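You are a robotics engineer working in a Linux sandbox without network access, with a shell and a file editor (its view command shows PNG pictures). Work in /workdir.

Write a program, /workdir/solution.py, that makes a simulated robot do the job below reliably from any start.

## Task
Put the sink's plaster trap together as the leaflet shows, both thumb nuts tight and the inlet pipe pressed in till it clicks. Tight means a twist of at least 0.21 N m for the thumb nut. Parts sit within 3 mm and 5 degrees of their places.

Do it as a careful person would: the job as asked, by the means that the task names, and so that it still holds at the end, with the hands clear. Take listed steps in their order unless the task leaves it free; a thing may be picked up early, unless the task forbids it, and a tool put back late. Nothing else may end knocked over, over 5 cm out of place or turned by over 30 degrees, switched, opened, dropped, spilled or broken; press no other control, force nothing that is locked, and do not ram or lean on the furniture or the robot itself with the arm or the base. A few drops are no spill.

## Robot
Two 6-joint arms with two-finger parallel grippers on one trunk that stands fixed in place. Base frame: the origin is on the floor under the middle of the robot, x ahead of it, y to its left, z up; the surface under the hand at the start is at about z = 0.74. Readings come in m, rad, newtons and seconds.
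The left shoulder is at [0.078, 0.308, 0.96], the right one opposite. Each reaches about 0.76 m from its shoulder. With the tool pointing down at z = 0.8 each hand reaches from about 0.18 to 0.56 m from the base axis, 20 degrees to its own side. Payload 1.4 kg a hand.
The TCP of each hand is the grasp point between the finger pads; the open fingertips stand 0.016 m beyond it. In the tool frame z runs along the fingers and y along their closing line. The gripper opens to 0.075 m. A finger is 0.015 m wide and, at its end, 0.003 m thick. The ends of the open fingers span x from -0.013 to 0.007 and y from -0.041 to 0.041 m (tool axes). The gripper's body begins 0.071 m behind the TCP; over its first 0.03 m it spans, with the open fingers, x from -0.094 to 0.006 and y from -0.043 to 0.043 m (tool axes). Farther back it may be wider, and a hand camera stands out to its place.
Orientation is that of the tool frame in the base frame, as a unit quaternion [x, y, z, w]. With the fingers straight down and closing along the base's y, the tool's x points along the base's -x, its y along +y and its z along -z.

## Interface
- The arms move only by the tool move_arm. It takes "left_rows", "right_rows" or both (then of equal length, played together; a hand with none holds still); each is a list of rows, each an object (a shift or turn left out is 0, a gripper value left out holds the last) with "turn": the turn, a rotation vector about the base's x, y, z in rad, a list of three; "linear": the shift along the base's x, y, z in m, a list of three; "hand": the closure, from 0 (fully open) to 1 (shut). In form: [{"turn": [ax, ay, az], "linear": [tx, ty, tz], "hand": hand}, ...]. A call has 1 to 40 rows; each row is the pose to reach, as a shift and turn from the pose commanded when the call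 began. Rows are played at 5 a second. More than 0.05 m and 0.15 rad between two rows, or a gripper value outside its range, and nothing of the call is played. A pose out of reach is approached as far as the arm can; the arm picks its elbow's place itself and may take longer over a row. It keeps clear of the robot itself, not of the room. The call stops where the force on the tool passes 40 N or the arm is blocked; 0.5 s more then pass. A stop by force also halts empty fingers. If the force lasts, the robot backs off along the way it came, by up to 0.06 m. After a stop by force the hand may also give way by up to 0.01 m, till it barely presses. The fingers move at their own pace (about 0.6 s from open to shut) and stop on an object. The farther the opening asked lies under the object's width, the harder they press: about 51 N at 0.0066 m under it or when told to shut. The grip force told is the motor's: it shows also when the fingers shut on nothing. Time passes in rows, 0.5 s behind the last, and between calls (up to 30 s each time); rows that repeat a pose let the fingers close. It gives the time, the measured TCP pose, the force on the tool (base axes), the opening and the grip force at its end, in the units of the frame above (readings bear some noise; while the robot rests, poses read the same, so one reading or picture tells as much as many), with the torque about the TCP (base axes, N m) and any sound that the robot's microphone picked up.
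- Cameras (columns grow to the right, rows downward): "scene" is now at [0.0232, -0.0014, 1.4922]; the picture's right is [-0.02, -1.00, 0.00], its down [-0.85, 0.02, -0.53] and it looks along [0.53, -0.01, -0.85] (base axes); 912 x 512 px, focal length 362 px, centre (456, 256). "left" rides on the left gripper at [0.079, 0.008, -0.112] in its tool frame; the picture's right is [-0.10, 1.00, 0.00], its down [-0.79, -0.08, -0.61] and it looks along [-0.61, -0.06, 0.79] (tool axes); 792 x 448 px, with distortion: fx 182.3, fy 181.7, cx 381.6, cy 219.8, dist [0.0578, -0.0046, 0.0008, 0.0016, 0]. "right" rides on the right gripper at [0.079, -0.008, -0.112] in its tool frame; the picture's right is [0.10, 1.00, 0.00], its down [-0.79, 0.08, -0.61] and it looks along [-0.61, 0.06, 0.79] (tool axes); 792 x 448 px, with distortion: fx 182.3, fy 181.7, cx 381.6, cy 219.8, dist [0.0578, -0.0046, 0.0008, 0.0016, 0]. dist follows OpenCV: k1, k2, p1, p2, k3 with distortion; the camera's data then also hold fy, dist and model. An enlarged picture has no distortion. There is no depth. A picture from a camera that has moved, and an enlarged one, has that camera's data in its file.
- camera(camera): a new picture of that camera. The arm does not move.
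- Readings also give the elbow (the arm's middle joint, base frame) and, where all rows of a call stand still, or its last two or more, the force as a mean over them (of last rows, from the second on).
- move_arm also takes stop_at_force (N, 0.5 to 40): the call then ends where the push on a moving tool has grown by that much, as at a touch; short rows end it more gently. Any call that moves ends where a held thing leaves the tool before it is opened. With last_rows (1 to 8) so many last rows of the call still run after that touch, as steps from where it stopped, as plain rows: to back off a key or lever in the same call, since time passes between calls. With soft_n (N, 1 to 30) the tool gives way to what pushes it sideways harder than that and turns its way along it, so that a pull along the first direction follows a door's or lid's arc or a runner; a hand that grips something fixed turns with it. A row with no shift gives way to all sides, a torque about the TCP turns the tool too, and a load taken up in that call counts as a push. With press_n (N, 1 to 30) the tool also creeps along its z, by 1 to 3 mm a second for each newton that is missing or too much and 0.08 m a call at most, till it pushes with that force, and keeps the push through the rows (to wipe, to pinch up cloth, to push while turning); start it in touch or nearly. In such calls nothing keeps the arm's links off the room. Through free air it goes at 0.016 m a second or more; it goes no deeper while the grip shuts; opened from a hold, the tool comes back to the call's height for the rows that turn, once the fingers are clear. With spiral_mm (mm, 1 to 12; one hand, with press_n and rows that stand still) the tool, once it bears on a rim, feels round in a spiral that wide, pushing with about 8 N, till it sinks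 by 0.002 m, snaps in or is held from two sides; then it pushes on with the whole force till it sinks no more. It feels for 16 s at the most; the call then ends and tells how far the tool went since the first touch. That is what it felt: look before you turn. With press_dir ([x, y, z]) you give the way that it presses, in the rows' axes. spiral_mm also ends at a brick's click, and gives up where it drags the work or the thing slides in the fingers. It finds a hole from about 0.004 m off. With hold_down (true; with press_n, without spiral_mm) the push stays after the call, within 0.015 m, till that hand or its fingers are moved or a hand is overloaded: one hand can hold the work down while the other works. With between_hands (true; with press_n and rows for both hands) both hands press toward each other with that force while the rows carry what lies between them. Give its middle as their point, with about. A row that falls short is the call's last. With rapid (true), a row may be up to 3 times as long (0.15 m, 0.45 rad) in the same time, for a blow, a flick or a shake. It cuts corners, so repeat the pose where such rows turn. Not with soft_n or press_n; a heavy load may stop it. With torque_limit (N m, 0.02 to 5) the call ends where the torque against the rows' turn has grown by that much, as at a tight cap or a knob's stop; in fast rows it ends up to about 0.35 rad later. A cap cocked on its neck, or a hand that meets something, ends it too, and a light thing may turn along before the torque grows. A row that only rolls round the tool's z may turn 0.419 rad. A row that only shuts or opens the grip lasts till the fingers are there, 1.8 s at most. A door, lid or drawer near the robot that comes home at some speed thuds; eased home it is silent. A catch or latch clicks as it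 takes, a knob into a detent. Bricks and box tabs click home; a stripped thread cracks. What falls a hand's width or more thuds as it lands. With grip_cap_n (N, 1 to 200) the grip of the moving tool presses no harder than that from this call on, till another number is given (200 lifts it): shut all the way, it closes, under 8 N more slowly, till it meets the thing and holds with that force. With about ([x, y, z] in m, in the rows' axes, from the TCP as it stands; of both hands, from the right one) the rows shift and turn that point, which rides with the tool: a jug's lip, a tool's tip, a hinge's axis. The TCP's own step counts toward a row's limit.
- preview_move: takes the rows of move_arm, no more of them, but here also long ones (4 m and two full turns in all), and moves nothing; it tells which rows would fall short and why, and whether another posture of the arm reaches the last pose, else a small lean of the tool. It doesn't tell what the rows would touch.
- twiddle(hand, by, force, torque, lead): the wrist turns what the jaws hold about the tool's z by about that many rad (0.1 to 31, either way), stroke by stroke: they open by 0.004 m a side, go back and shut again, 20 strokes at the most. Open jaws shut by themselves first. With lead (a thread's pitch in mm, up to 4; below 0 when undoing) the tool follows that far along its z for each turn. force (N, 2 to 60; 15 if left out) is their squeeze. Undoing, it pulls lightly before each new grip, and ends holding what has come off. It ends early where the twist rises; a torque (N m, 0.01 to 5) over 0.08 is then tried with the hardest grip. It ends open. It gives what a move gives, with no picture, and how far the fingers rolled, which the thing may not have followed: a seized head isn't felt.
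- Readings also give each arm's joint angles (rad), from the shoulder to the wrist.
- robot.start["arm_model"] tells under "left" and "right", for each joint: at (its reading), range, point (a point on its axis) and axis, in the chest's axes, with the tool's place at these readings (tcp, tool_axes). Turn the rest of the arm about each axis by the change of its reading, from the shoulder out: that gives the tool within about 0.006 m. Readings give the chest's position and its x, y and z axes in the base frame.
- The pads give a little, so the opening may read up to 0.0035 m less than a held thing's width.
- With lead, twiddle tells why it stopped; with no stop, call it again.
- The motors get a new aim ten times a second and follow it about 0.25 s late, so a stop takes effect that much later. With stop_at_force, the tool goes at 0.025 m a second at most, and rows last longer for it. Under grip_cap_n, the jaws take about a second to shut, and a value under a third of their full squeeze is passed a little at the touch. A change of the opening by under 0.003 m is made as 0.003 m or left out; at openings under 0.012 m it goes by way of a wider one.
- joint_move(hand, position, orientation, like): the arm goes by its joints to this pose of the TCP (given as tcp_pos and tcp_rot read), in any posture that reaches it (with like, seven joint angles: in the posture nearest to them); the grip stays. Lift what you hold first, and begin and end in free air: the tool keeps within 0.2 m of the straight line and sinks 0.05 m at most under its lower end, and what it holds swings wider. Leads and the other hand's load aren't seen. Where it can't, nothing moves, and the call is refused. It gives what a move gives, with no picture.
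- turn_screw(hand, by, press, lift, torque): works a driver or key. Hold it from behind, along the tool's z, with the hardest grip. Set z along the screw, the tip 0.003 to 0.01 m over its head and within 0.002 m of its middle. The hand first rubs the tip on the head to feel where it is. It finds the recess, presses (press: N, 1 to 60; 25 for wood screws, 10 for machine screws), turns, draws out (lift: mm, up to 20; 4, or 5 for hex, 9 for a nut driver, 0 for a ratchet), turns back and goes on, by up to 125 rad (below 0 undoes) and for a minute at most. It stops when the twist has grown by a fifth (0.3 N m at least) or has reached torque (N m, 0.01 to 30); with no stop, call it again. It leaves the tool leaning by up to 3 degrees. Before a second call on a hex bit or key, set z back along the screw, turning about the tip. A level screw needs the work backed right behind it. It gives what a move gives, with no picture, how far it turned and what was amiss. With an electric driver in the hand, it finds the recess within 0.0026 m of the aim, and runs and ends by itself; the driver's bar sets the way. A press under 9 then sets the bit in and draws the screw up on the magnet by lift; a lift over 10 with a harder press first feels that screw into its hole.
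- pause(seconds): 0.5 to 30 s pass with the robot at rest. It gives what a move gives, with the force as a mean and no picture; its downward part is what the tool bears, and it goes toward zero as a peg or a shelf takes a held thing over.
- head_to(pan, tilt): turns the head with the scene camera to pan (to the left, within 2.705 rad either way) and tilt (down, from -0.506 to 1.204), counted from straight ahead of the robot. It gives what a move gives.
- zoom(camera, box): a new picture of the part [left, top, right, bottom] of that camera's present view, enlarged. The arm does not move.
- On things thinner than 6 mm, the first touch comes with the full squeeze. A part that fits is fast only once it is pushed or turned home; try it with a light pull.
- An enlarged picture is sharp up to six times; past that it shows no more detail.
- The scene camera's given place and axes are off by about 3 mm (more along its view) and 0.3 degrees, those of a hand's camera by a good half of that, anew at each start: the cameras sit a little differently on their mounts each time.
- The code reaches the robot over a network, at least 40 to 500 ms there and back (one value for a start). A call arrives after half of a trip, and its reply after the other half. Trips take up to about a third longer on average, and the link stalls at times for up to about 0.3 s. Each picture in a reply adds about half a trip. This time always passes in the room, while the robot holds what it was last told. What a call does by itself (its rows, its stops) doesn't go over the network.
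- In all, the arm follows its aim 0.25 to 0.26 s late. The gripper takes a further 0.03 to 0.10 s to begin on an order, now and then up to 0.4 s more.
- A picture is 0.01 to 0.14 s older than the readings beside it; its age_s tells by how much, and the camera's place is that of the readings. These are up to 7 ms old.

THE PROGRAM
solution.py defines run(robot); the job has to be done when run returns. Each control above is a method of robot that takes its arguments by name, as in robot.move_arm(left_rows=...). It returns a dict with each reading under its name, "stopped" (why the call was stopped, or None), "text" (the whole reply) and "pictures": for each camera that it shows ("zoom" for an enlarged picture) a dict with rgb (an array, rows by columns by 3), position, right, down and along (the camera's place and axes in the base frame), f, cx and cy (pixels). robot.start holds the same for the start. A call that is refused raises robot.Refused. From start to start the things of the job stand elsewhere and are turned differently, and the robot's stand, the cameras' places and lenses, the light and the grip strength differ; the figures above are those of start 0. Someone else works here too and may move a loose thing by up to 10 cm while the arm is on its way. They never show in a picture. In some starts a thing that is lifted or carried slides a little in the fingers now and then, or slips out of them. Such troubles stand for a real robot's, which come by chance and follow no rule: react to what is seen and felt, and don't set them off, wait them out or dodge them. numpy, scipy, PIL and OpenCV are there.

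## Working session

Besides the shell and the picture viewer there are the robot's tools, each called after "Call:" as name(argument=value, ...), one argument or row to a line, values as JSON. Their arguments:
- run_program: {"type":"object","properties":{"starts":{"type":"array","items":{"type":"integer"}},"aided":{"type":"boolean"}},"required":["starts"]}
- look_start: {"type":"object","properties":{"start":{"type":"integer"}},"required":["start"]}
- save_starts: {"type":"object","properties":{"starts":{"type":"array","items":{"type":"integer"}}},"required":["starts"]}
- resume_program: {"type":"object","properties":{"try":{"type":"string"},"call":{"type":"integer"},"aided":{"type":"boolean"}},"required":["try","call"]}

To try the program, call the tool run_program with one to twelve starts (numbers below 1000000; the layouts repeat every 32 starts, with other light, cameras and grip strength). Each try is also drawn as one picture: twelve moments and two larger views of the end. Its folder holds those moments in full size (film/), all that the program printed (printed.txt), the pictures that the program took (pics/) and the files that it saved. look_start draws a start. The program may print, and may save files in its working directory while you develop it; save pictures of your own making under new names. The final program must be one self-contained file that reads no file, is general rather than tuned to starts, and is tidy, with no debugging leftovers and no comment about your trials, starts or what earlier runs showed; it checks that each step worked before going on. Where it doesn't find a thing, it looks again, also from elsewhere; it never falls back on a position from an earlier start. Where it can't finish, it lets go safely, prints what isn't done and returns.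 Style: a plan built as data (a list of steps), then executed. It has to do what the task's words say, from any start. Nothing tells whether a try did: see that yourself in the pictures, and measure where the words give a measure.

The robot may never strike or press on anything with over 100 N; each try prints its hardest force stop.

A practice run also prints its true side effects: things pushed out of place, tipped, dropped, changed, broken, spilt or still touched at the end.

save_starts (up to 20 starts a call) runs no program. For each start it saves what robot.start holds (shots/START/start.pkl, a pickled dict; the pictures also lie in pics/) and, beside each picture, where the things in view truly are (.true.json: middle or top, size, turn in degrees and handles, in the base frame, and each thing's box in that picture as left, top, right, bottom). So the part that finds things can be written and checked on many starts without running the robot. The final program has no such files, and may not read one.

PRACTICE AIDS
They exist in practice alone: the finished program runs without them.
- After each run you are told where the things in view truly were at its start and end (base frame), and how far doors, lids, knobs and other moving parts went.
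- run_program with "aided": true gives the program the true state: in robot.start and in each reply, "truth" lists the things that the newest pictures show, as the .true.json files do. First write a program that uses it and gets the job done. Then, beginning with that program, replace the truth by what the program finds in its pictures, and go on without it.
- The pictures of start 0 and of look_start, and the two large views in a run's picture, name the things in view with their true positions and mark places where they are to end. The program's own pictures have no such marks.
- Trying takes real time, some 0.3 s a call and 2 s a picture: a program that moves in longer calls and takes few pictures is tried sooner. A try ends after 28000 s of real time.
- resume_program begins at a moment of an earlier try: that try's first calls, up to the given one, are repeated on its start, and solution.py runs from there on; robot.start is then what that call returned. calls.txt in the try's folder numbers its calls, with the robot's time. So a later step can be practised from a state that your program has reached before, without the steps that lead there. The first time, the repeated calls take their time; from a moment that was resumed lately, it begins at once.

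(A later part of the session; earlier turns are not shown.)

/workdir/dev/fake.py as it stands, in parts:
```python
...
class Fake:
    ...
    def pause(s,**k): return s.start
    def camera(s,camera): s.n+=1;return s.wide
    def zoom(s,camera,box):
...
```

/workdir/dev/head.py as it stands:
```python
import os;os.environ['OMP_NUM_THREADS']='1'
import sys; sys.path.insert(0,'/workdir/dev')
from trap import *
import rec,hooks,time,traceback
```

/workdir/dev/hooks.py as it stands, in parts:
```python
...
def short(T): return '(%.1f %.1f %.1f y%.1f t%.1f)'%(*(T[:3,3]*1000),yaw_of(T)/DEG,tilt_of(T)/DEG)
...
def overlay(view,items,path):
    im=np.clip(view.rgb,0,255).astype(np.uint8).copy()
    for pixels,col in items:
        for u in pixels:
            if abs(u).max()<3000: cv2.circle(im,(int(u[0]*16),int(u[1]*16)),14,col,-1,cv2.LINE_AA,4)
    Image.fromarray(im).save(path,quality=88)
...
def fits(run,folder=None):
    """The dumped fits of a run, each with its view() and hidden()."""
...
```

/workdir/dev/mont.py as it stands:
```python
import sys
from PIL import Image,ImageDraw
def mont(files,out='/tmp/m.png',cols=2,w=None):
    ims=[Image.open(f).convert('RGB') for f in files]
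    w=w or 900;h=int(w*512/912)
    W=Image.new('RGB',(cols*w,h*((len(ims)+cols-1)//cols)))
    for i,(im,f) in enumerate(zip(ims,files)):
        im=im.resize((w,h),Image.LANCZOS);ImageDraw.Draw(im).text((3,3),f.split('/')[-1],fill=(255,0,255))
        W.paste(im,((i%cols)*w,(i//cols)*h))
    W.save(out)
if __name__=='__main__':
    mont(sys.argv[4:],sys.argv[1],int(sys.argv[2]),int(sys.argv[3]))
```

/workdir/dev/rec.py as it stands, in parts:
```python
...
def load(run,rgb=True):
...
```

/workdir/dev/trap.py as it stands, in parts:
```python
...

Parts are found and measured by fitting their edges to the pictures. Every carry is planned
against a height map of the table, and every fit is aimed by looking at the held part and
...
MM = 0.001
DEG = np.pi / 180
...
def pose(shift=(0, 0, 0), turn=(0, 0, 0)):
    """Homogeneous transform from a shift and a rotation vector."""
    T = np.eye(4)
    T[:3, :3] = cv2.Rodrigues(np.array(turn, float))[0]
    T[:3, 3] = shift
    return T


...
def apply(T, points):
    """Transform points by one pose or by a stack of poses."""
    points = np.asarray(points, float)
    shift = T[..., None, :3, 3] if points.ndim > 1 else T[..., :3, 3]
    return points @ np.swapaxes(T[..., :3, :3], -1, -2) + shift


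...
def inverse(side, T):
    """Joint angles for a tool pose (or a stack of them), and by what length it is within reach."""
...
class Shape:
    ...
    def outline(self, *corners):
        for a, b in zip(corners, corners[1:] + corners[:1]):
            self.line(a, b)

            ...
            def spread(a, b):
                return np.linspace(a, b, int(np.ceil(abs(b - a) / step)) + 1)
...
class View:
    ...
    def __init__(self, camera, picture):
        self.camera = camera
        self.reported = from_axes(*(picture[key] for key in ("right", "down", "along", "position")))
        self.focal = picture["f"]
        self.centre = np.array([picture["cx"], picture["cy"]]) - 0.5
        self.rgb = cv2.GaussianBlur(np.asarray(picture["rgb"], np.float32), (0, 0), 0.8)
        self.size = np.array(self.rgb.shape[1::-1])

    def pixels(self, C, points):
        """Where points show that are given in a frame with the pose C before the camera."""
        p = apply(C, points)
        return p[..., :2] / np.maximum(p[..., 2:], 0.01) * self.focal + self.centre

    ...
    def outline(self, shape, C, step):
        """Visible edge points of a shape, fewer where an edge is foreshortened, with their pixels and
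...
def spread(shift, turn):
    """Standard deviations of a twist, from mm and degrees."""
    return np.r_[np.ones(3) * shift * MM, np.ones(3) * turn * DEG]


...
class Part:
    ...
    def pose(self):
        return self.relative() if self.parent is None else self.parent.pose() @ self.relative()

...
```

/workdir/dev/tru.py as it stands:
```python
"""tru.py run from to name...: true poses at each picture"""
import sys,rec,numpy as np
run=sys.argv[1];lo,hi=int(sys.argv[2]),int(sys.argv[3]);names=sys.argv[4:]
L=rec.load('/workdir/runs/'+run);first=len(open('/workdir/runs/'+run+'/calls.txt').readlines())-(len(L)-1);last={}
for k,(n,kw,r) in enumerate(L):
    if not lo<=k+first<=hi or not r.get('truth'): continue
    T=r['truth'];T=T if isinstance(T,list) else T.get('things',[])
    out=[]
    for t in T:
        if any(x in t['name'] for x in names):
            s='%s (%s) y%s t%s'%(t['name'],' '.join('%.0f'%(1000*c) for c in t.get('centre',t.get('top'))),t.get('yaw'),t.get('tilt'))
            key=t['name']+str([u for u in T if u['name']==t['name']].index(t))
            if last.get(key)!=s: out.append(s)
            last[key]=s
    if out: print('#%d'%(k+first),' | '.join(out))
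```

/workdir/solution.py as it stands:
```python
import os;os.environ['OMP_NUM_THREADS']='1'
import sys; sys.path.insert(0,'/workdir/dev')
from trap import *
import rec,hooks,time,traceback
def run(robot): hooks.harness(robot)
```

```bash
cd /workdir/dev; python3 lg.py 035_start75 20 104 | cut -c1-150 | grep -v "scene tank" | head -70; python3 tru.py 035_start75 40 200 yellow\ weir blue | cut -c1-160 | head -70
```

```text
== 035_start75
ck 21  . #24 left tank: sup 0.60 shown 0.97 d [5.9 3. -21.3] r 4.9
. #29 right tank: sup 0.52 shown 0.97 d [9. 5.7 2.6] r 2.7
HOP right tank take(477.1 -131.7 826.9 y-85.6 t0.1) spare 90 -> spot (380.0 -90.0 740.0 y-175.6 t0.0) spare 145
ck 44  . #45 scene pipe: sup 0.12 shown 1.00 d [0.1 0.5 0.7] r 0.8
. #47 scene pipe: sup 0.10 shown 1.00 d [-0.8 0.5 0.9] r 1.5
. #47 scene pipe: sup 0.20 shown 1.00 d [-13. 3.9 0.4] r 10.2
. #47 scene pipe: sup 0.70 shown 0.96 d [-29.6 5.1 0.4] r 10.8
HOP left yellow weir skew 27 take(650.4 47.8 806.2 y-92.1 t54.4) spare 28 -> seat (370.6 -92.4 774.0 y-176.6 t0.0) spare 153
. #49 left yellow weir: sup 0.59 shown 0.88 d [5. 1.6 -0.2] r 2.0
. #56 left yellow weir: sup 0.67 shown 0.57 d [-1.8 -10.6 7.7] r 15.4
go #57 l at [368.5 -45. 916.8] err [0. -0.8 2.2] F [0.7 0. 1.9] w 3.9 in tank (12.0 0.9 111.1 y0.2 t0.2)
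slide #59 l at [366.1 -41.7 893.7] err [-0.9 -0.1 -4.2] F [3.4 -2.7 -0.2] w 3.9 in tank (14.9 -0.2 86.5 y0.1 t0.8)
shake #62 l at [371.9 -51. 886.3] err [3.8 -7.3 11.7] F [-1.6 0.6 1.7] w 3.9 in tank (8.2 9.5 83.5 y-0.4 t2.4)
slide #63 l at [365.3 -43.9 893.8] err [-2.8 -0.2 -5.9] F [-2.5 2. -2. ] w 3.9 in tank (17.2 -0.5 89.0 y-0.4 t1.1)
slide #64 l at [368.1 -43.9 890.9] err [-0. -0.3 -4.6] F [4.2 -2.2 0.4] w 3.9 in tank (13.0 -0.1 86.2 y-0.2 t0.3)
shake #67 l at [373. -52.3 885.5] err [4.9 -8. 11.2] F [-1.8 1.3 1.6] w 3.9 in tank (7.4 11.2 83.4 y-0.3 t2.8)
slide #68 l at [365.4 -44.3 891. ] err [-2.7 0.1 -8.3] F [0.6 -0.3 -1.6] w 3.9 in tank (17.1 -0.2 86.6 y-0.2 t1.1)
slide #69 l at [367.3 -45.2 890.4] err [-0.8 -1.1 -4.7] F [2.8 -1. 0.9] w 3.9 in tank (14.2 0.8 86.1 y-0.1 t0.3)
shake #72 l at [373.4 -54.1 885.7] err [5.6 -8.5 12.1] F [-0.8 1.3 0.5] w 3.9 in tank (6.9 11.9 84.3 y-0.4 t2.9)
slide #73 l at [364.8 -45.5 891.2] err [-2.7 0.5 -7.5] F [-0.1 -0.5 -2.6] w 3.9 in tank (17.6 -0.1 87.5 y-0.3 t1.0)
slide #74 l at [366.8 -46. 890.7] err [-1.2 -0.7 -3.9] F [2.2 -1.3 0.6] w 3.9 in tank (15.0 0.8 87.2 y-0.2 t0.5)
shake #77 l at [372.9 -50.9 884.9] err [4.8 -6.2 11.3] F [-1. 1.5 1.3] w 3.9 in tank (7.4 8.8 83.3 y-0.2 t2.5)
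slide #78 l at [364.5 -43.3 892.7] err [-3.6 1.3 -6.1] F [0.8 -0.3 -2.9] w 3.9 in tank (18.0 -2.0 88.9 y-0.3 t1.3)
TROUBLE enter the yellow weir does not go in
Trying again: the yellow weir does not go in.
ck 80  HOP left yellow weir skew 45 take(164.8 469.3 1035.7 y51.4 t46.6) spare 142 -> seat (370.9 -92.5 789.0 y-176.6 t0.1) spare 122
go #82 l at [367.6 -44.6 912.4] err [-0.4 0. -0.1] F [1.1 0. 1.4] w 3.9 in tank (13.4 -0.4 108.7 y-0.1 t0.3)
slide #84 l at [368.2 -44.4 893.9] err [0.5 0.6 -0.5] F [0.2 1.1 2.1] w 3.9 in tank (12.6 -0.6 90.4 y0.1 t0.4)
shake #87 l at [372.8 -50.7 884.9] err [5.2 -5.3 11.6] F [0.1 0.3 2.3] w 3.9 in tank (7.2 8.3 83.4 y-0.3 t2.5)
slide #88 l at [365.3 -44.4 891.6] err [-2. 1.3 -6.8] F [-0.6 0.2 -2.5] w 3.9 in tank (17.2 -0.9 88.0 y-0.4 t1.1)
slide #89 l at [368.7 -43.8 889.5] err [0.7 1.1 -4.7] F [2.2 -1.2 0.9] w 3.9 in tank (12.5 -1.2 86.1 y-0.0 t0.2)
shake #92 l at [372.5 -51.1 885.1] err [4.4 -6. 11.8] F [-0.7 1. 1.9] w 3.9 in tank (7.6 8.7 83.6 y-0.3 t2.5)
slide #93 l at [365.7 -45.2 891.7] err [-2.4 0.1 -6.7] F [-2. 1.7 -2.6] w 3.9 in tank (16.6 -0.0 88.4 y-0.3 t0.9)
slide #94 l at [367.9 -45.5 891.9] err [-0.2 -0.5 -2.3] F [2.3 -2. 1.3] w 3.9 in tank (13.8 0.5 88.7 y-0.3 t0.3)
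shake #97 l at [372.9 -52. 884.8] err [4.8 -6.8 11.5] F [0.1 -0.5 2.3] w 3.9 in tank (7.5 9.8 83.4 y-0.2 t2.6)
slide #98 l at [365.6 -44.5 890.8] err [-2.5 1. -7.5] F [-0.4 0.1 -1.5] w 3.9 in tank (16.9 -1.1 87.2 y-0.1 t1.3)
slide #99 l at [367.6 -45.9 888.5] err [-0.6 -0.9 -5.8] F [-1.2 -0.4 -1. ] w 3.9 in tank (14.4 1.0 85.3 y-0.2 t0.5)
. #101 scene yellow weir: sup 0.76 shown 0.77 d [-0.1 -6.9 1.9] r 0.5
shake #102 l at [374. -46.5 883.7] err [6.1 -8.3 11.5] F [0.4 -1.1 1.3] w 3.9 in tank (6.2 11.5 84.0 y-0.4 t3.0)
slide #103 l at [365.2 -37.5 890. ] err [-2.8 0.8 -7.3] F [0.9 -0.1 -1.7] w 3.9 in tank (17.1 -1.0 87.6 y-0.3 t1.1)
TROUBLE enter the yellow weir does not go in
Trying again: the yellow weir does not go in.
TROUBLE set_down the left arm does not reach the place
Trying again: the left arm does not reach the place.
#40 tall blue weir (700 0 784) y180.0 t0 | middle yellow weir (660 0 779) y180.0 t0
#54 middle yellow weir (656 -1 779) y-180.0 t9
#55 tall blue weir (700 0 784) y-180.0 t0 | middle yellow weir (668 0 873) y-160.0 t21
#57 middle yellow weir (379 -97 879) y-176.0 t7
#59 middle yellow weir (372 -98 861) y-176.0 t3
#61 middle yellow weir (373 -98 861) y-176.0 t3
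#62 middle yellow weir (381 -108 857) y-176.0 t1
#63 middle yellow weir (372 -100 861) y-176.0 t2
#64 middle yellow weir (376 -100 859) y-176.0 t2
#67 middle yellow weir (382 -111 856) y-176.0 t2
#68 middle yellow weir (373 -100 859) y-176.0 t2
#69 middle yellow weir (377 -101 858) y-175.0 t2
#72 middle yellow weir (381 -113 856) y-176.0 t2
#73 middle yellow weir (371 -102 858) y-176.0 t2
#74 middle yellow weir (373 -103 858) y-176.0 t2
#77 middle yellow weir (382 -109 856) y-176.0 t2
#78 middle yellow weir (372 -99 860) y-176.0 t2
#79 middle yellow weir (376 -100 961) y-175.0 t2
#80 middle yellow weir (185 489 987) y-38.0 t27
#81 middle yellow weir (185 489 987) y-37.0 t27
#82 middle yellow weir (378 -100 880) y-175.0 t2
#84 middle yellow weir (377 -101 862) y-175.0 t1
#87 middle yellow weir (381 -110 856) y-176.0 t2
#88 middle yellow weir (372 -101 859) y-176.0 t2
#89 middle yellow weir (375 -102 858) y-176.0 t1
#92 middle yellow weir (381 -110 856) y-176.0 t2
#93 middle yellow weir (373 -102 860) y-176.0 t1
#94 middle yellow weir (375 -103 861) y-176.0 t1
#97 middle yellow weir (382 -111 856) y-176.0 t2
#98 middle yellow weir (373 -101 858) y-176.0 t2
#99 middle yellow weir (375 -103 857) y-176.0 t1
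#102 middle yellow weir (382 -106 856) y-176.0 t2
#103 middle yellow weir (372 -95 858) y-176.0 t2
#104 middle yellow weir (376 -96 962) y-176.0 t1
#105 middle yellow weir (371 -92 1050) y-176.0 t0
#106 middle yellow weir (185 487 985) y-38.0 t27
#108 middle yellow weir (377 -95 880) y-175.0 t1
#110 middle yellow weir (376 -95 862) y-176.0 t1
#113 middle yellow weir (375 -95 843) y-176.0 t0
#114 middle yellow weir (375 -95 818) y-176.0 t1
#115 middle yellow weir (375 -94 777) y-176.0 t0
#136 tall blue weir (698 -3 784) y-179.0 t4
#137 tall blue weir (720 -4 875) y-150.0 t17
#138 tall blue weir (720 -4 876) y-150.0 t17
#139 tall blue weir (415 -81 856) y-174.0 t11 | middle yellow weir (305 -106 777) y-174.0 t0
#140 tall blue weir (416 -82 858) y-174.0 t11
#141 tall blue weir (417 -94 970) y-175.0 t9
#142 tall blue weir (400 -86 1087) y-175.0 t8
#143 tall blue weir (172 472 974) y-38.0 t47
#148 tall blue weir (171 472 973) y-37.0 t47
#153 middle yellow weir (306 -106 777) y-174.0 t0
#155 middle yellow weir (370 -118 777) y172.0 t0
#156 middle yellow weir (370 -118 777) y171.0 t0
#162 tall blue weir (414 -127 883) y172.0 t3
#163 tall blue weir (415 -127 883) y172.0 t3
#164 tall blue weir (410 -135 867) y171.0 t6
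#167 tall blue weir (415 -140 859) y168.0 t6
#168 tall blue weir (408 -136 865) y168.0 t5
#169 tall blue weir (409 -136 863) y168.0 t5
#172 tall blue weir (411 -143 859) y168.0 t6
#173 tall blue weir (405 -139 866) y168.0 t5
#174 tall blue weir (407 -140 866) y168.0 t5
#177 tall blue weir (414 -147 860) y169.0 t5
#178 tall blue weir (408 -142 864) y169.0 t5
#179 tall blue weir (409 -142 864) y169.0 t4
#180 tall blue weir (408 -142 864) y169.0 t4
#182 tall blue weir (412 -150 860) y169.0 t5
#183 tall blue weir (403 -143 866) y169.0 t4
#184 tall blue weir (407 -145 962) y170.0 t4
#185 tall blue weir (320 -122 870) y-175.0 t3
```

```bash
cd /workdir/dev; python3 lg.py 035_start75 48 61 -v | cut -c1-150 | grep -v "^ *[A-Z_]*$" | head -40;  python3 lg.py 035_start75 130 140 -v | cut -c1-150 | grep -v "^ *[A-Z_]*$" | head -30; python3 - <<'EOF'
import rec,numpy as np
np.set_printoptions(precision=0,suppress=True,linewidth=200)
L=rec.load('/workdir/runs/035_start75')
print(np.array(L[137][2]['left_tcp_pos'])*1000)
for k in (139,):
    n,kw,r=L[k];print(n,(np.array([x['linear'] for x in kw['left_rows']])*1000).T, r.get('heard'))
EOF
python3 mont.py /tmp/m.jpg 3 600 ../runs/035_start75/ov/o00{56,58,60,61,66}.jpg ../runs/035_start75/ov/o0101.jpg
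```

```text
== 035_start75
 go #48 l at [654.3 47.6 856.5] err [2.1 -0.2 5.1] F [-8.4 2.6 0.9] w 45.0
 . #49 left yellow weir: sup 0.59 shown 0.88 d [5. 1.6 -0.2] r 2.0
 slide #50 l at [653.3 47.2 831.1] err [0.8 -1. 4.8] F [-0.8 0.1 1.7] w 45.0
 shake #51 l at [652. 47. 823.9] err [-0.4 -1. -2.3] F [-3.5 1.3 0.3] w 45.0
 . #52 left yellow weir: sup 0.56 shown 0.81 d [1.9 -0.2 -1. ] r 0.6
 slide #53 l at [651.9 48. 806.9] err [-0.8 -0.2 0.9] F [-3.2 0.9 1.2] w 45.0
 grip #54 l at [648.7 47.4 806.2] err [-4.2 -1.1 0.3] F [-0.6 1.5 2.7] w 9.0
 slide #55 l at [644.2 54.3 892.5] err [-0.4 2.3 -13.1] F [3.9 0.9 -1.5] w 3.9
 . #56 left yellow weir: sup 0.67 shown 0.57 d [-1.8 -10.6 7.7] r 15.4
 go #57 l at [368.5 -45. 916.8] err [0. -0.8 2.2] F [0.7 0. 1.9] w 3.9 in tank (12.0 0.9 111.1 y0.2 t0.2)
 . #58 left yellow weir: sup 0.61 shown 0.52 d [0.2 1. -3.8] r 3.9
 . #58 left tank: sup 0.57 shown 0.94 d [-2.6 -2.1 1.3] r 0.5
 slide #59 l at [366.1 -41.7 893.7] err [-0.9 -0.1 -4.2] F [3.4 -2.7 -0.2] w 3.9 in tank (14.9 -0.2 86.5 y0.1 t0.8)
 . #60 left yellow weir: sup 0.67 shown 0.51 d [0.7 1.4 1.7] r 1.0
 . #60 left tank: sup 0.58 shown 0.94 d [1.4 0.5 0.6] r 0.4
 . #61 scene yellow weir: sup 0.56 shown 0.75 d [0.4 3.7 3. ] r 1.4
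 . #61 scene tank: sup 0.57 shown 0.64 d [-0.3 0.1 0.3] r 0.1
== 035_start75
 go #130 l at [692.9 48.8 868. ] err [1.8 1.1 8.3] F [-8.8 3.6 1.6] w 44.9
 . #131 left blue weir: sup 0.61 shown 0.83 d [0.2 4.8 -2.9] r 2.0
 slide #132 l at [691.2 50.3 837.3] err [-0.1 1.8 3.2] F [-0.2 0.3 0.7] w 44.9
 . #133 left blue weir: sup 0.64 shown 0.77 d [1.6 2.9 -0.7] r 0.2
 slide #134 l at [692. 49.1 817.3] err [0.4 0.3 3.2] F [5.1 -0.6 0.8] w 44.9
 shake #135 l at [691. 48.5 812.6] err [-0.3 0.2 -1.7] F [-9.1 1.9 1.4] w 44.9
 grip #136 l at [688.6 46.9 812.9] err [-2.9 -2. -1.2] F [-4.2 2.1 1.5] w 9.5
 slide #137 l at [683.6 48.7 901.2] err [-3.2 -3.4 -12.2] F [9.1 -2.8 -2.5] w 3.9
 . #138 left blue weir: sup 0.87 shown 0.72 d [2.5 -9.4 3.8] r 7.8
 go #139 l at [407. -29.3 904.7] err [-2.1 8.2 -15.1] F [-0.5 0.2 -3.5] w 3.9 in tank (-27.8 -11.5 91.7 y0.9 t1.8)
 . #140 left blue weir: sup 0.18 shown 0.69 d [-0.8 1.3 2.1] r 2.8
 . #140 left blue weir: sup 0.66 shown 0.78 d [-1.3 -3.5 -5.3] r 13.6
 . #140 left tank: sup 0.11 shown 0.93 d [2.2 -3.6 3.5] r 0.8
 . #140 left tank: sup 0.16 shown 0.97 d [8.1 -3.9 0.2] r 2.4
 . #140 left tank: sup 0.18 shown 0.97 d [13.1 -3.3 0.2] r 3.0
 . #140 left tank: sup 0.15 shown 0.99 d [11.7 -4.2 -0.2] r 1.7
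 TROUBLE enter the tank is not where it was
Trying again: the tank is not where it was.
[700.  47. 889.]
move_arm [[  -9.  -21.  -40.  -66.  -98. -133. -169. -205. -238. -264. -281. -288.]
 [  -6.  -15.  -28.  -42.  -56.  -68.  -77.  -82.  -85.  -85.  -84.  -84.]
 [  -7.   -6.   -4.   -2.    0.    2.    4.    5.    5.    5.    4.    4.]] None
```

View /tmp/m.jpg

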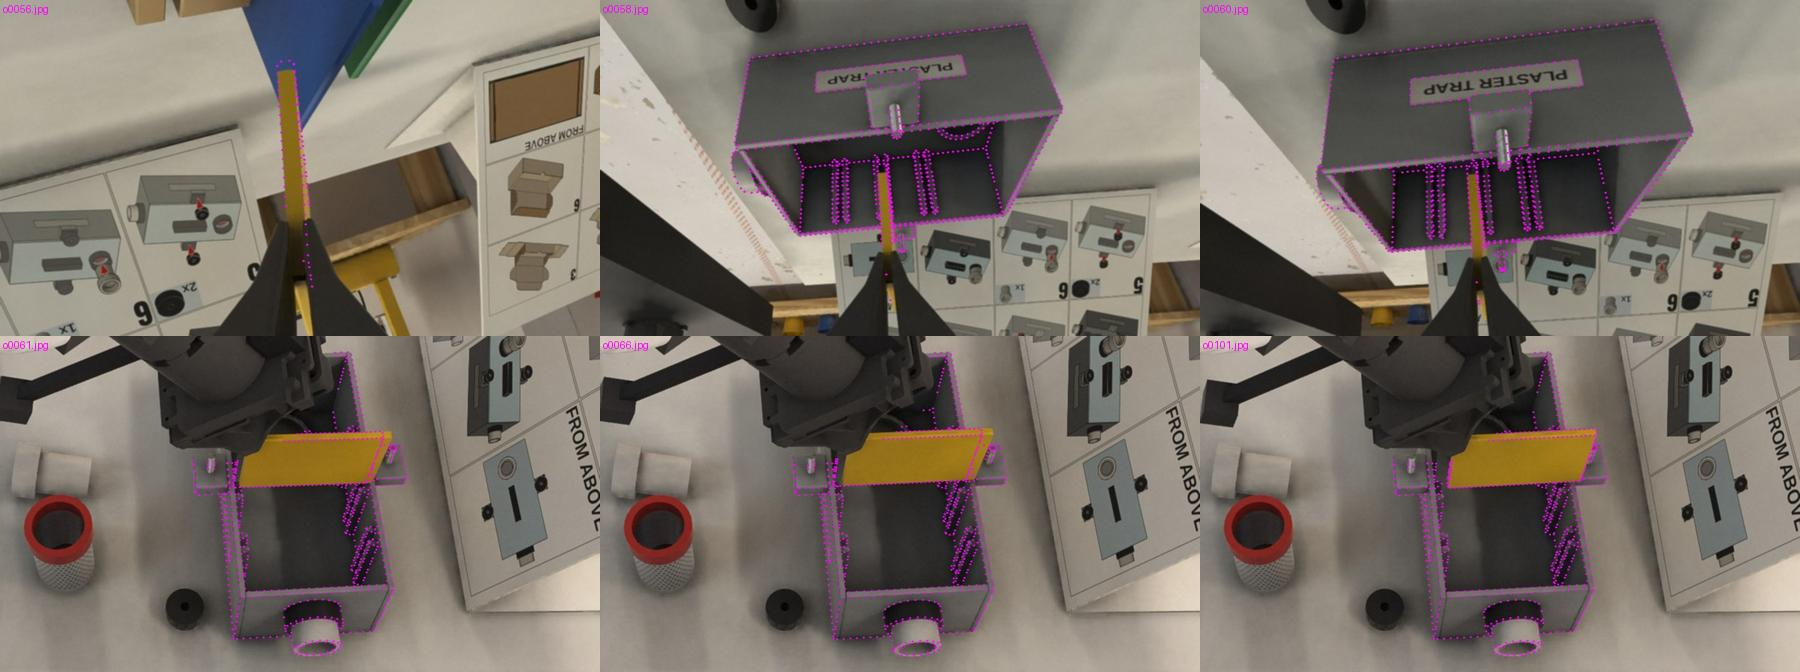

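```bash
cd /workdir/dev; python3 lg.py 035_start43 66 150 -v | cut -c1-150 | grep -v "^ *[A-Z_]*$" | grep -v "^ *known\|^AT\|scene [^b]\|CHECK" | sed 's/ q\[[^]]*\]//g' | head -90; python3 tru.py 035_start43 66 150 blue | cut -c1-60 | paste - - - | head -70
```

```text
== 035_start43
off yellow weir 0.0 True
Done: slide the yellow weir into its slots.
HOP left blue weir skew 30 take(694.0 49.7 814.3 y-90.9 t67.1) spare 7 -> seat (434.8 -122.3 774.0 y170.4 t0.1) q[30. 51. 7
 go #67 l at [695.9 50.9 853.9] err [1.4 1.2 -5.5] F [8.8 -2. -1.9] w 44.7
 . #68 left blue weir: sup 0.22 shown 0.81 d [2.2 0.3 -3. ] r 6.0
 . #68 left blue weir: sup 0.32 shown 0.81 d [-17.5 -10. -1.4] r 4.3
 . #68 left blue weir: sup 0.37 shown 0.79 d [-20.5 -71.5 1.7] r 10.7
 . #68 left blue weir: sup 0.34 shown 0.81 d [-19.3 -3.9 -13.6] r 8.1
 slide #69 l at [681.3 40.2 851.6] err [4.3 -0.3 17.7] F [-12.3 3.1 1.1] w 44.7
 shake #70 l at [677.8 42.9 830.6] err [-0.1 0.9 -3.8] F [-3.3 1.6 0.5] w 44.7
 . #71 left blue weir: sup 0.24 shown 0.62 d [-6.2 -5.5 -6.2] r 1.2
 . #71 left blue weir: sup 0.73 shown 0.78 d [23.9 9.3 -2.8] r 2.1
 TROUBLE slide the left arm does not reach the place
Trying again: the left arm does not reach the place.
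 grip #72 l at [677.1 40. 833.6] err [-0.5 0.5 -3.7] F [-1. 0.1 -0.3] w 56.7
 slide #73 l at [676.1 41.1 875.3] err [-1.6 1.1 -11.2] F [1.5 -0.1 -2.1] w 56.7
 go #74 l at [167.7 473.6 1038.5] err [1.2 1.7 0.1] F [1.2 1. 1.5] w 56.7
 . #75 scene blue weir: sup 0.82 shown 0.84 d [-4.7 1.1 -0.9] r 0.6
 . #76 scene blue weir: sup 0.57 shown 0.84 d [-5. 1. 1.8] r 2.0
 . #75 scene basket: sup 0.64 shown 1.00 d [0. -0. 0.] r 0.0
HOP left blue weir skew 30 take(701.8 49.5 814.9 y-79.9 t64.0) spare -13 -> seat (434.6 -122.2 774.0 y170.4 t0.1) q[30. 51
 TROUBLE go the left arm was held up on its way
Trying again: the left arm was held up on its way.
 grip #79 l at [698.2 50.1 859.8] err [1.6 0. 2.2] F [6.1 -1. 0. ] w 56.7
 slide #80 l at [682.7 53.7 913.3] err [-0.5 0.1 5.7] F [-2.8 1.5 -2. ] w 56.7
 go #81 l at [166.5 471.4 1040.8] err [0.1 -0.2 3.2] F [2.6 2.4 0.7] w 56.7
 . #82 scene blue weir: sup 0.59 shown 0.84 d [0.1 0.1 0.1] r 0.3
 . #82 scene basket: sup 0.63 shown 1.00 d [-0. -0.1 0.1] r 0.1
HOP left blue weir skew 30 take(701.8 49.5 814.9 y-79.9 t64.0) spare -13 -> seat (434.6 -122.2 773.9 y170.4 t0.1) q[30. 51
 go #84 l at [697.7 47.3 863.6] err [2.1 -2.4 3.9] F [6.4 -1.7 -1.4] w 44.7
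 . #85 left blue weir: sup 0.16 shown 0.84 d [1.8 -3.2 0.3] r 0.3
 . #85 left blue weir: sup 0.29 shown 0.81 d [-4.3 -2.6 0.6] r 7.0
 . #85 left blue weir: sup 0.21 shown 0.83 d [-13.6 -6. 4.1] r 8.0
 . #85 left blue weir: sup 0.31 shown 0.83 d [-16.3 2.2 4.1] r 8.2
 TROUBLE take the blue weir is not where it was
Trying again: the blue weir is not where it was.
 grip #86 l at [696.4 47.2 856.6] err [0.8 -2.5 -3.1] F [5.4 -1.4 -2.8] w 56.7
 slide #87 l at [677. 52.5 888.5] err [-6.3 -0.4 -21.2] F [5.6 -1. -2.8] w 56.7
 go #88 l at [166.8 470.8 1038.6] err [0.4 -0.8 1. ] F [2.7 0.7 2.3] w 56.7
 . #89 scene blue weir: sup 0.83 shown 0.84 d [-2. 0.1 -0.2] r 2.9
 . #89 scene basket: sup 0.64 shown 1.00 d [0. -0.1 0. ] r 0.0
HOP left blue weir skew 39 take(700.8 48.6 815.7 y-82.8 t59.1) spare -1 -> seat (434.6 -122.2 773.9 y170.4 t0.1) q[33. 52.
 go #91 l at [693.1 49.5 861.9] err [-1.4 0.7 1.5] F [-5.3 1.8 0.2] w 44.7
 . #92 left blue weir: sup 0.61 shown 0.82 d [-0.7 0.5 -1.8] r 1.3
 slide #93 l at [693.5 49.1 837.8] err [-1.1 0.1 2.9] F [1.7 0.1 1.4] w 44.7
 . #94 left blue weir: sup 0.68 shown 0.75 d [-0. -0.8 -0.5] r 0.2
 slide #95 l at [692.2 48.1 814.9] err [-2.4 -0.8 -0. ] F [-0.2 0.2 1.1] w 44.7
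 grip #96 l at [692.4 47.8 815.2] err [-2.2 -1.1 0.4] F [-2.8 3.7 1.4] w 11.1
 slide #97 l at [685.2 46.2 825.7] err [-7.1 -3.5 -88.5] F [20.8 -8.9 -16.5] w 9.5
 TROUBLE lift the blue weir is not in the fingers
Trying again: the blue weir is not in the fingers.
 grip #98 l at [691.5 44.1 916.4] err [-0.8 -5.7 2.4] F [-1.9 0.9 -1.7] w 21.3
 slide #99 l at [678.6 49.6 950.7] err [-1.5 -4.3 -13.2] F [1.3 -0.9 -1.5] w 21.3
 go #100 l at [166. 470.4 1037.6] err [0.1 -0. 0.5] F [3. 1.4 1.2] w 21.3
 . #101 scene basket: sup 0.64 shown 1.00 d [0. -0.1 0. ] r 0.0
 . #103 scene blue weir: sup 0.81 shown 0.84 d [-2.8 -0.4 0.3] r 3.9
 go #104 l at [293. 190.1 962.1] err [-1. -0.7 -2.1] F [-0.4 1. -0.1] w 40.4
 go #106 l at [355.9 209. 913.6] err [-1.1 0.6 0.2] F [3.5 -1.5 0.6] w 40.4
 . #108 left blue weir: sup 0.30 shown 0.55 d [3.1 0.3 3.5] r 4.7
 . #108 left blue weir: sup 0.27 shown 0.40 d [4.7 1.1 2.9] r 6.2
 . #108 left blue weir: sup 0.39 shown 0.50 d [8.7 -6.8 -0.3] r 3.2
 . #108 left blue weir: sup 0.29 shown 0.57 d [5. 2.2 2.5] r 7.4
 . #109 left blue weir: sup 0.27 shown 1.00 d [-2.2 -1.3 -1.5] r 4.1
 . #109 left blue weir: sup 0.27 shown 1.00 d [-3. -0.9 -1.3] r 4.0
 . #109 left blue weir: sup 0.27 shown 1.00 d [-4.5 -0.3 -0.9] r 4.0
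 . #109 left blue weir: sup 0.26 shown 1.00 d [-5. -0.2 -1.9] r 4.4
 . #110 left blue weir: sup 0.23 shown 1.00 d [1.9 4. 0. ] r 3.6
 . #110 left blue weir: sup 0.31 shown 1.00 d [4.5 3.3 -0.5] r 3.4
 . #110 left blue weir: sup 0.33 shown 1.00 d [18.3 -1.9 4.4] r 3.4
 . #110 left blue weir: sup 0.32 shown 1.00 d [6. 3. 5.6] r 5.0
 . #111 left blue weir: sup 0.27 shown 0.61 d [10. -3.2 9.3] r 15.2
 . #111 left blue weir: sup 0.33 shown 0.55 d [16. -14.2 9.6] r 8.3
 . #111 left blue weir: sup 0.56 shown 0.53 d [12.4 -26.7 -5.9] r 30.7
 go #112 l at [164.9 468.7 1038.2] err [-0.2 -1.6 1.6] F [0.3 -1.9 -1.3] w 40.4
HOP left blue weir skew 33 take(703.9 58.0 813.3 y-81.2 t68.7) spare 2 -> seat (434.6 -122.2 773.9 y170.4 t0.1) q[30. 51. 7
 go #113 l at [700.5 56.7 864.7] err [0.9 -0.1 5.8] F [-1.2 0.7 0.5] w 45.3
 . #114 left blue weir: sup 0.58 shown 0.84 d [-1.6 -3.9 -0.8] r 2.0
 slide #115 l at [696.4 53.3 836.5] err [-0.2 -0.5 2.6] F [6.4 -1.2 0.2] w 45.3
 . #116 left blue weir: sup 0.71 shown 0.84 d [-0.8 -2.8 -1.4] r 0.7
 slide #117 l at [697. 51.7 818.6] err [0.2 -0.5 4.8] F [-4.5 2.2 1.6] w 45.3
 shake #118 l at [695.8 52. 811.2] err [-1.1 -0.4 -2.7] F [-0.7 0.5 -0.5] w 45.3
 grip #119 l at [693.8 50.9 811.1] err [-3. -1.3 -2.7] F [-0.9 1.9 -0.7] w 10.0
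 slide #120 l at [688.9 47.8 821.8] err [-5.4 -4.2 -91.4] F [18.6 -8.5 -16. ] w 9.5
 TROUBLE lift the blue weir is not in the fingers
Trying again: the blue weir is not in the fingers.
 grip #121 l at [694.6 50.6 903.9] err [0.4 -1.2 -9.3] F [5.8 -1.9 -0.9] w 21.5
 slide #122 l at [684.9 53.6 950.8] err [1.2 -0.8 -12.2] F [-1.8 -0.5 -1.9] w 21.5
 go #123 l at [166.4 470.4 1035.8] err [1.1 0.2 -0.7] F [3.3 1.2 2.5] w 21.5
 . #124 scene basket: sup 0.63 shown 1.00 d [-0. -0. 0.1] r 0.1
#66 tall blue weir (702 0 784) y-180.0 t4	#96 tall blue weir (698 -2 784) y-179.0 t4	#97 tall blue weir (692 -4 788) y180.0 t15
#98 tall blue weir (703 0 784) y-180.0 t6	#99 tall blue weir (703 0 784) y180.0 t6	#119 tall blue weir (697 -2 784) y-180.0 t6
#120 tall blue weir (692 -4 789) y180.0 t14	#121 tall blue weir (702 -3 784) y-180.0 t4	#146 tall blue weir (692 7 789) y179.0 t16
#147 tall blue weir (714 8 901) y158.0 t24	#149 tall blue weir (433 -58 879) y-160.0 t2	
```

```bash
cd /workdir/dev; python3 - <<'EOF'
import rec
L=rec.load('/workdir/runs/035_start43')
for k in (77,78): print(k,L[k][0],L[k][2]['stopped'],L[k][2]['text'][:300].replace('\n',' '))
EOF
grep -h "rack: sup" ../runs/035_*/log.txt | awk '{printf "%s ", $6} END{print ""}'; python3 mont.py /tmp/m.jpg 3 600 ../runs/035_start43/ov/o00{68,71,76,85,92}.jpg ../runs/035_start43/ov/o0111.jpg
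```

```text
77 zoom None 6.00 times; it has an f, cx and cy of its own
78 move_arm stopped in row 32 (left hand): the arm was blocked; the commanded pose is now the measured one t: 186.1 left_tcp_pos: [0.7075, 0.0453, 0.8482] left_tcp_rot: [0.486, 0.702, -0.208, 0.478] left_wrist_force: [5.2, -1.6, -1.2] left_torque: [-0.02, -0.04, 0.0] left_grip_width: 0.0447 left_grasp_force: 0.1 left_joint angles: [0.257, 1.386, 0.0, 0.44, 0.361, 0.911, -0.604] left_elbow: [0.3299, 0.229
0.49 0.55 0.55 0.54 0.67 0.58 0.53 0.46 0.65 0.47 0.71 0.64 
```

View /tmp/m.jpg

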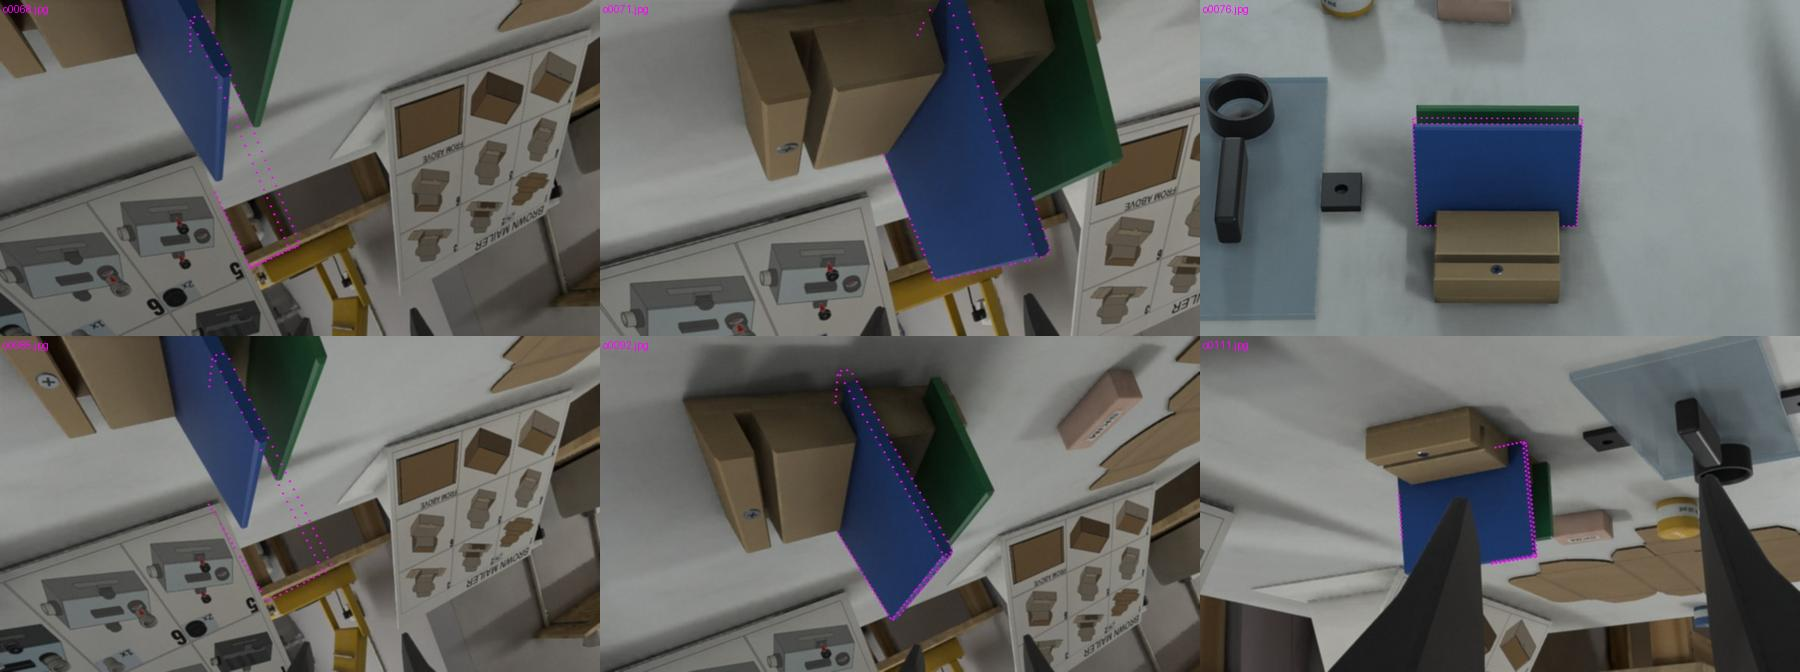

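```bash
cd /workdir/dev; python3 - <<'EOF'
import hooks,rec,numpy as np
from trap import *
F=hooks.fits('035_start43');L=rec.load('/workdir/runs/035_start43')
for n in (68,85,92):
    d=[f for f in F if f['n']==n][0];v=d['view']()
    print(n,L[n][1],'f',v.focal,v.centre,'cam',d['cam'][:3,3]*1000,'sig',np.sqrt(np.diag(d['cov']))/spread(1,1),'weir',hooks.short(d['cam']@d['pred']), 'rep',v.reported[:3,3]*1000)
    print('  joints',np.array(L[n-1][2]['left_joint angles'])/DEG, inverse('left',pose(L[n-1][2]['left_tcp_pos'],Rotation.from_quat(L[n-1][2]['left_tcp_rot']).as_rotvec()))[0]/DEG)
    hooks.overlay(v,[(v.outline(d['shape'],d['pred'],.002)[1],(0,255,0))],'/tmp/p%d.jpg'%n)
EOF
python3 mont.py /tmp/m.jpg 3 600 /tmp/p68.jpg /tmp/p85.jpg /tmp/p92.jpg
```

```text
68 {'camera': 'left', 'box': [168.7, 11.2, 519.4, 209.6]} f 431.6 [475.7 468.3] cam [646.1 175.3 831.9] sig [3.5 3.6 4.1 0.4 3.5 0.5] weir (698.4 2.6 746.0 y179.9 t0.4) rep [655.1 171.9 827.6]
  joints [ 14.5  79.3   0.   26.   20.   51.8 -34.3] [ 14.5  79.5  25.7  20.2  51.8 -34.4]
85 {'camera': 'left', 'box': [149.4, 0.0, 535.8, 218.5]} f 394.7 [470.4 448.4] cam [649.1 171.5 842.6] sig [2.5 3.4 4.1 0.3 3.1 0.4] weir (699.7 2.6 746.4 y-179.8 t5.2) rep [658.5 168.2 837.4]
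  joints [ 14.9  77.9   0.   27.6  18.4  52.3 -34.6] [ 14.9  77.9  27.8  18.2  52.3 -34.5]
92 {'camera': 'left', 'box': [165.8, 20.9, 509.0, 215.0]} f 440.9 [491.9 457.1] cam [628.3 168.1 855.4] sig [2.5 3.5 4.2 0.4 4.4 0.4] weir (699.7 2.6 746.4 y-179.8 t5.2) rep [638.1 166.1 851.1]
  joints [ 18.2  68.9   0.   43.9  12.   66.8 -38.1] [ 18.2  68.9  43.8  12.1  66.8 -38.2]
```

View /tmp/m.jpg

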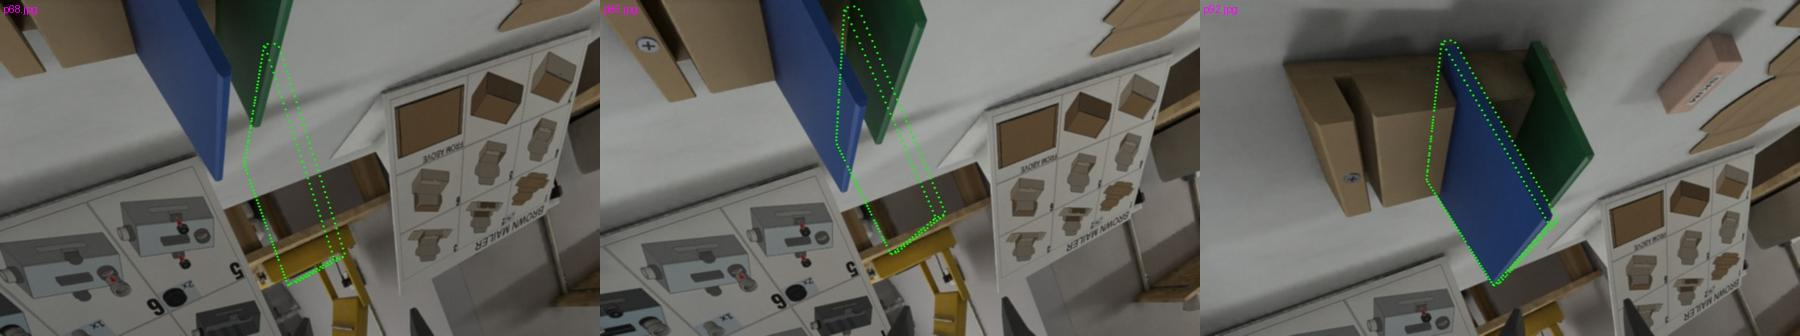

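```bash
cd /workdir/dev; python3 - <<'EOF'
import hooks,rec,numpy as np
from trap import *
from scipy.optimize import least_squares
F=hooks.fits('035_start43');L=rec.load('/workdir/runs/035_start43')
for n in (66,67,68,69,70,71,83,84,85,86):
    nm,kw,r=L[n];print(n,nm,r.get('t'),r.get('stopped'),[ (p.get('age_s'),np.round(p['position'],4)) for p in (r.get('pictures') or {}).values()],r.get('left_tcp_pos'),len(kw.get('left_rows',[])), r['text'][:90].replace('\n',' '))
# hand-picked corners of the blue weir in panel pixels (600 wide) at #68: near top, far top, far bottom(at rack top z=15)
d=[f for f in F if f['n']==68][0];v=d['view']()
P=np.array([(0,-47,76),(0,47,76)])*MM
for T in (d['cam']@d['pred'],): print(apply(T,P)*1000)
print(v.pixels(d['pred'],P)*600/912)
EOF
ls ../runs/035_start43/pics | head -5; ls ../runs/035_start43/pics | grep "06[6-9]"
```

```text
66 zoom None None [(0.031, array([0. , 0. , 1.5]))] None 0 3.37 times; it has an f, cx and cy of its own
67 move_arm 159.0 None [] [0.7071, 0.0463, 0.8447] 32 t: 159.0 left_tcp_pos: [0.7071, 0.0463, 0.8447] left_tcp_rot: [0.484, 0.702, -0.212, 0.477
68 zoom None None [(0.036, array([0.7, 0.2, 0.8]))] None 0 2.37 times; it has an f, cx and cy of its own
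69 move_arm 160.9 None [] [0.6919, 0.0348, 0.8418] 5 t: 160.9 left_tcp_pos: [0.6919, 0.0348, 0.8418] left_tcp_rot: [0.501, 0.682, -0.209, 0.49]
70 move_arm 163.8 None [] [0.6879, 0.0378, 0.8214] 12 t: 163.8 left_tcp_pos: [0.6879, 0.0378, 0.8214] left_tcp_rot: [0.496, 0.696, -0.215, 0.472
71 zoom None None [(0.041, array([0.6, 0.2, 0.8]))] None 0 3.26 times; it has an f, cx and cy of its own
83 zoom None None [(0.025, array([0. , 0. , 1.5]))] None 0 6.00 times; it has an f, cx and cy of its own
84 move_arm 207.8 None [] [0.7089, 0.0425, 0.8539] 32 t: 207.8 left_tcp_pos: [0.7089, 0.0425, 0.8539] left_tcp_rot: [0.487, 0.695, -0.205, 0.487
85 zoom None None [(0.018, array([0.7, 0.2, 0.8]))] None 0 2.17 times; it has an f, cx and cy of its own
86 move_arm 209.1 None [] [0.7075, 0.0424, 0.8471] 1 t: 209.1 left_tcp_pos: [0.7075, 0.0424, 0.8471] left_tcp_rot: [0.488, 0.696, -0.208, 0.484
[[697.9  49.6 822. ]
 [697.8 -44.4 822. ]]
[[294.8 225.1]
 [252.8 248.3]]
000_left.json
000_left.png
000_right.json
000_right.png
000_scene.json
067_zoom.json
067_zoom.png
```

```bash
cd /workdir; sed -n 64,72p runs/035_start43/calls.txt | cut -c1-150; cat dev/head.py - > solution.py <<'EOF'
def run(robot):
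    from PIL import Image
    r=robot.start
    print(r['t'],r['left_tcp_pos'],r['left_joint angles'])
    for k in range(4):
        z=robot.zoom(camera='left',box=[168.7, 11.2, 519.4, 209.6])['pictures']['zoom']
        Image.fromarray(z['rgb']).save('z%d.jpg'%k)
        r=robot.camera(camera='left');Image.fromarray(r['pictures']['left']['rgb']).save('w%d.jpg'%k)
        print(r['t'],r['left_tcp_pos'],r['left_joint angles'],r['left_elbow'])
        if k: robot.pause(seconds=1)
EOF
cd dev; python3 - <<'EOF'
import rec,numpy as np
np.set_printoptions(precision=0,suppress=True,linewidth=220)
L=rec.load('/workdir/runs/035_start43')
for k in (67,78,84,91):
    print(k,(np.array([x['linear'] for x in L[k][1]['left_rows']])*1000).T[:,-14:])
EOF
```

```text
64 145.8 s zoom
65 146.1 s zoom
66 146.5 s zoom
67 159.0 s move_arm
68 159.1 s zoom
69 160.9 s move_arm
70 163.8 s move_arm
71 163.9 s zoom
72 165.0 s move_arm
67 [[ 442.  455.  469.  491.  509.  522.  531.  536.  538.  538.  537.  536.  534.  534.]
 [ -89. -106. -123. -159. -196. -233. -268. -301. -330. -356. -376. -391. -401. -404.]
 [ -84.  -90.  -97. -110. -123. -136. -148. -159. -170. -178. -186. -191. -194. -195.]]
78 [[ 443.  456.  470.  493.  511.  524.  533.  538.  540.  540.  539.  537.  536.  535.]
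 [ -88. -105. -122. -159. -196. -232. -268. -301. -330. -356. -376. -391. -401. -404.]
 [ -84.  -90.  -97. -110. -123. -136. -148. -160. -170. -178. -186. -191. -194. -195.]]
84 [[ 442.  456.  469.  492.  510.  523.  531.  536.  539.  539.  537.  536.  534.  534.]
 [ -89. -106. -123. -159. -196. -233. -268. -301. -330. -356. -376. -391. -401. -404.]
 [ -88.  -95. -101. -115. -128. -141. -153. -165. -175. -184. -191. -196. -199. -201.]]
91 [[ 428.  442.  456.  479.  498.  513.  523.  530.  533.  535.  535.  534.  533.  533.]
 [ -84. -101. -118. -154. -191. -228. -263. -297. -327. -353. -374. -390. -400. -403.]
 [ -93.  -99. -106. -118. -131. -143. -155. -165. -175. -183. -190. -195. -198. -199.]]
```

Call:
resume_program(
  try="runs/035_start43",
  call=67,
)

```text
start 43: the program crashed; ended at 159 s after 2 calls; force stops 0; side effects: none; picture: runs/036_start43/film.png
truly, at the start (base frame, m): trap tank middle [0.463, -0.069, 0.792], turned -175.0 degrees; tall blue weir middle [0.7, 0.0, 0.784], turned 180.0 degrees; middle yellow weir middle [0.66, 0.0, 0.779], turned 180.0 degrees; low green weir middle [0.74, 0.0, 0.774], turned 180.0 degrees; strainer basket middle [0.343, 0.077, 0.778], turned 94.0 degrees; trap lid middle [0.727, 0.158, 0.753], turned -179.0 degrees; thumb nut middle [0.306, 0.166, 0.748], turned 8.0 degrees; thumb nut middle [0.307, -0.013, 0.748], turned -90.0 degrees; inlet pipe middle [0.444, 0.086, 0.759], turned -105.0 degrees; trap leaflet middle [0.521, -0.313, 0.873], turned -179.0 degrees
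truly, at the end (base frame, m): trap tank middle [0.394, -0.118, 0.792], turned 171.0 degrees; tall blue weir middle [0.702, 0.0, 0.784], turned -180.0 degrees; middle yellow weir middle [0.394, -0.118, 0.777], turned 170.0 degrees; low green weir middle [0.74, 0.0, 0.774], turned 180.0 degrees; strainer basket middle [0.343, 0.077, 0.778], turned 94.0 degrees; trap lid middle [0.727, 0.158, 0.753], turned -179.0 degrees; thumb nut middle [0.306, 0.166, 0.748], turned 8.0 degrees; thumb nut middle [0.307, -0.013, 0.748], turned -90.0 degrees; inlet pipe middle [0.414, 0.091, 0.76], turned 176.0 degrees; plaster tablet middle [0.898, 0.015, 0.75], turned -94.0 degrees; brown mailer right inner wall middle [0.984, 0.089, 0.741], turned to 0.0 degrees (shut 90.0, open 0.0); brown mailer right wall top middle [1.012, 0.089, 0.741], turned to 0.0 degrees (shut 90.0, open 0.0); brown mailer right outer wall middle [1.041, 0.089, 0.741], turned to -0.0 degrees (shut 90.0, open 0.0); brown mailer right back ear middle [1.049, 0.016, 0.741], turned to 0.0 degrees (shut 90.0, open 0.0); brown mailer right front ear middle [1.049, 0.162, 0.741], turned to -0.0 degrees (shut 90.0, open 0.0); trap leaflet middle [0.521, -0.313, 0.873], turned -179.0 degrees
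truly, parts that move: brown mailer right inner wall turns from 90 (shut) to 0 (open) degrees: 0 at the start, 0 to 0 on the way, 0 at the end; brown mailer right wall top turns from 90 (shut) to 0 (open) degrees: 0 at the start, 0 to 0 on the way, 0 at the end; brown mailer right outer wall turns from 90 (shut) to 0 (open) degrees: -0 at the start, -0 to -0 on the way, -0 at the end; brown mailer right back ear turns from 90 (shut) to 0 (open) degrees: 0 at the start, 0 to 0 on the way, 0 at the end; brown mailer right front ear turns from 90 (shut) to 0 (open) degrees: -0 at the start, -0 to -0 on the way, -0 at the end
159.0 [0.7072, 0.0463, 0.8447] [0.253, 1.384, 0.0, 0.454, 0.349, 0.904, -0.599]
Traceback (most recent call last):
  File "solution.py", line 13, in run
    print(r['t'],r['left_tcp_pos'],r['left_joint angles'],r['left_elbow'])
          ~^^^^^
KeyError: 't'
```

```bash
cd /workdir/dev; ls ../runs/036_start43 ../runs/036_start43/pics; python3 mont.py /tmp/m.jpg 2 800 ../runs/036_start43/z0.jpg ../runs/036_start43/w0.jpg ../runs/035_start43/pics/068_zoom.png ../runs/035_start43/pics/067_zoom.png 2>&1 | tail -1; ls ../runs/035_start43/pics | sed -n 60,75p
```

```text
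../runs/036_start43:
calls.txt
film
film.png
pics
printed.txt
solution.py
w0.jpg
z0.jpg

../runs/036_start43/pics:
088_zoom.json
088_zoom.png
089_left.json
089_left.png
FileNotFoundError: [Errno 2] No such file or directory: '../runs/035_start43/pics/068_zoom.png'
061_zoom.png
067_zoom.json
067_zoom.png
070_zoom.json
070_zoom.png
072_zoom.json
072_zoom.png
073_zoom.json
073_zoom.png
081_zoom.json
081_zoom.png
082_zoom.json
082_zoom.png
083_zoom.json
083_zoom.png
086_zoom.json
```

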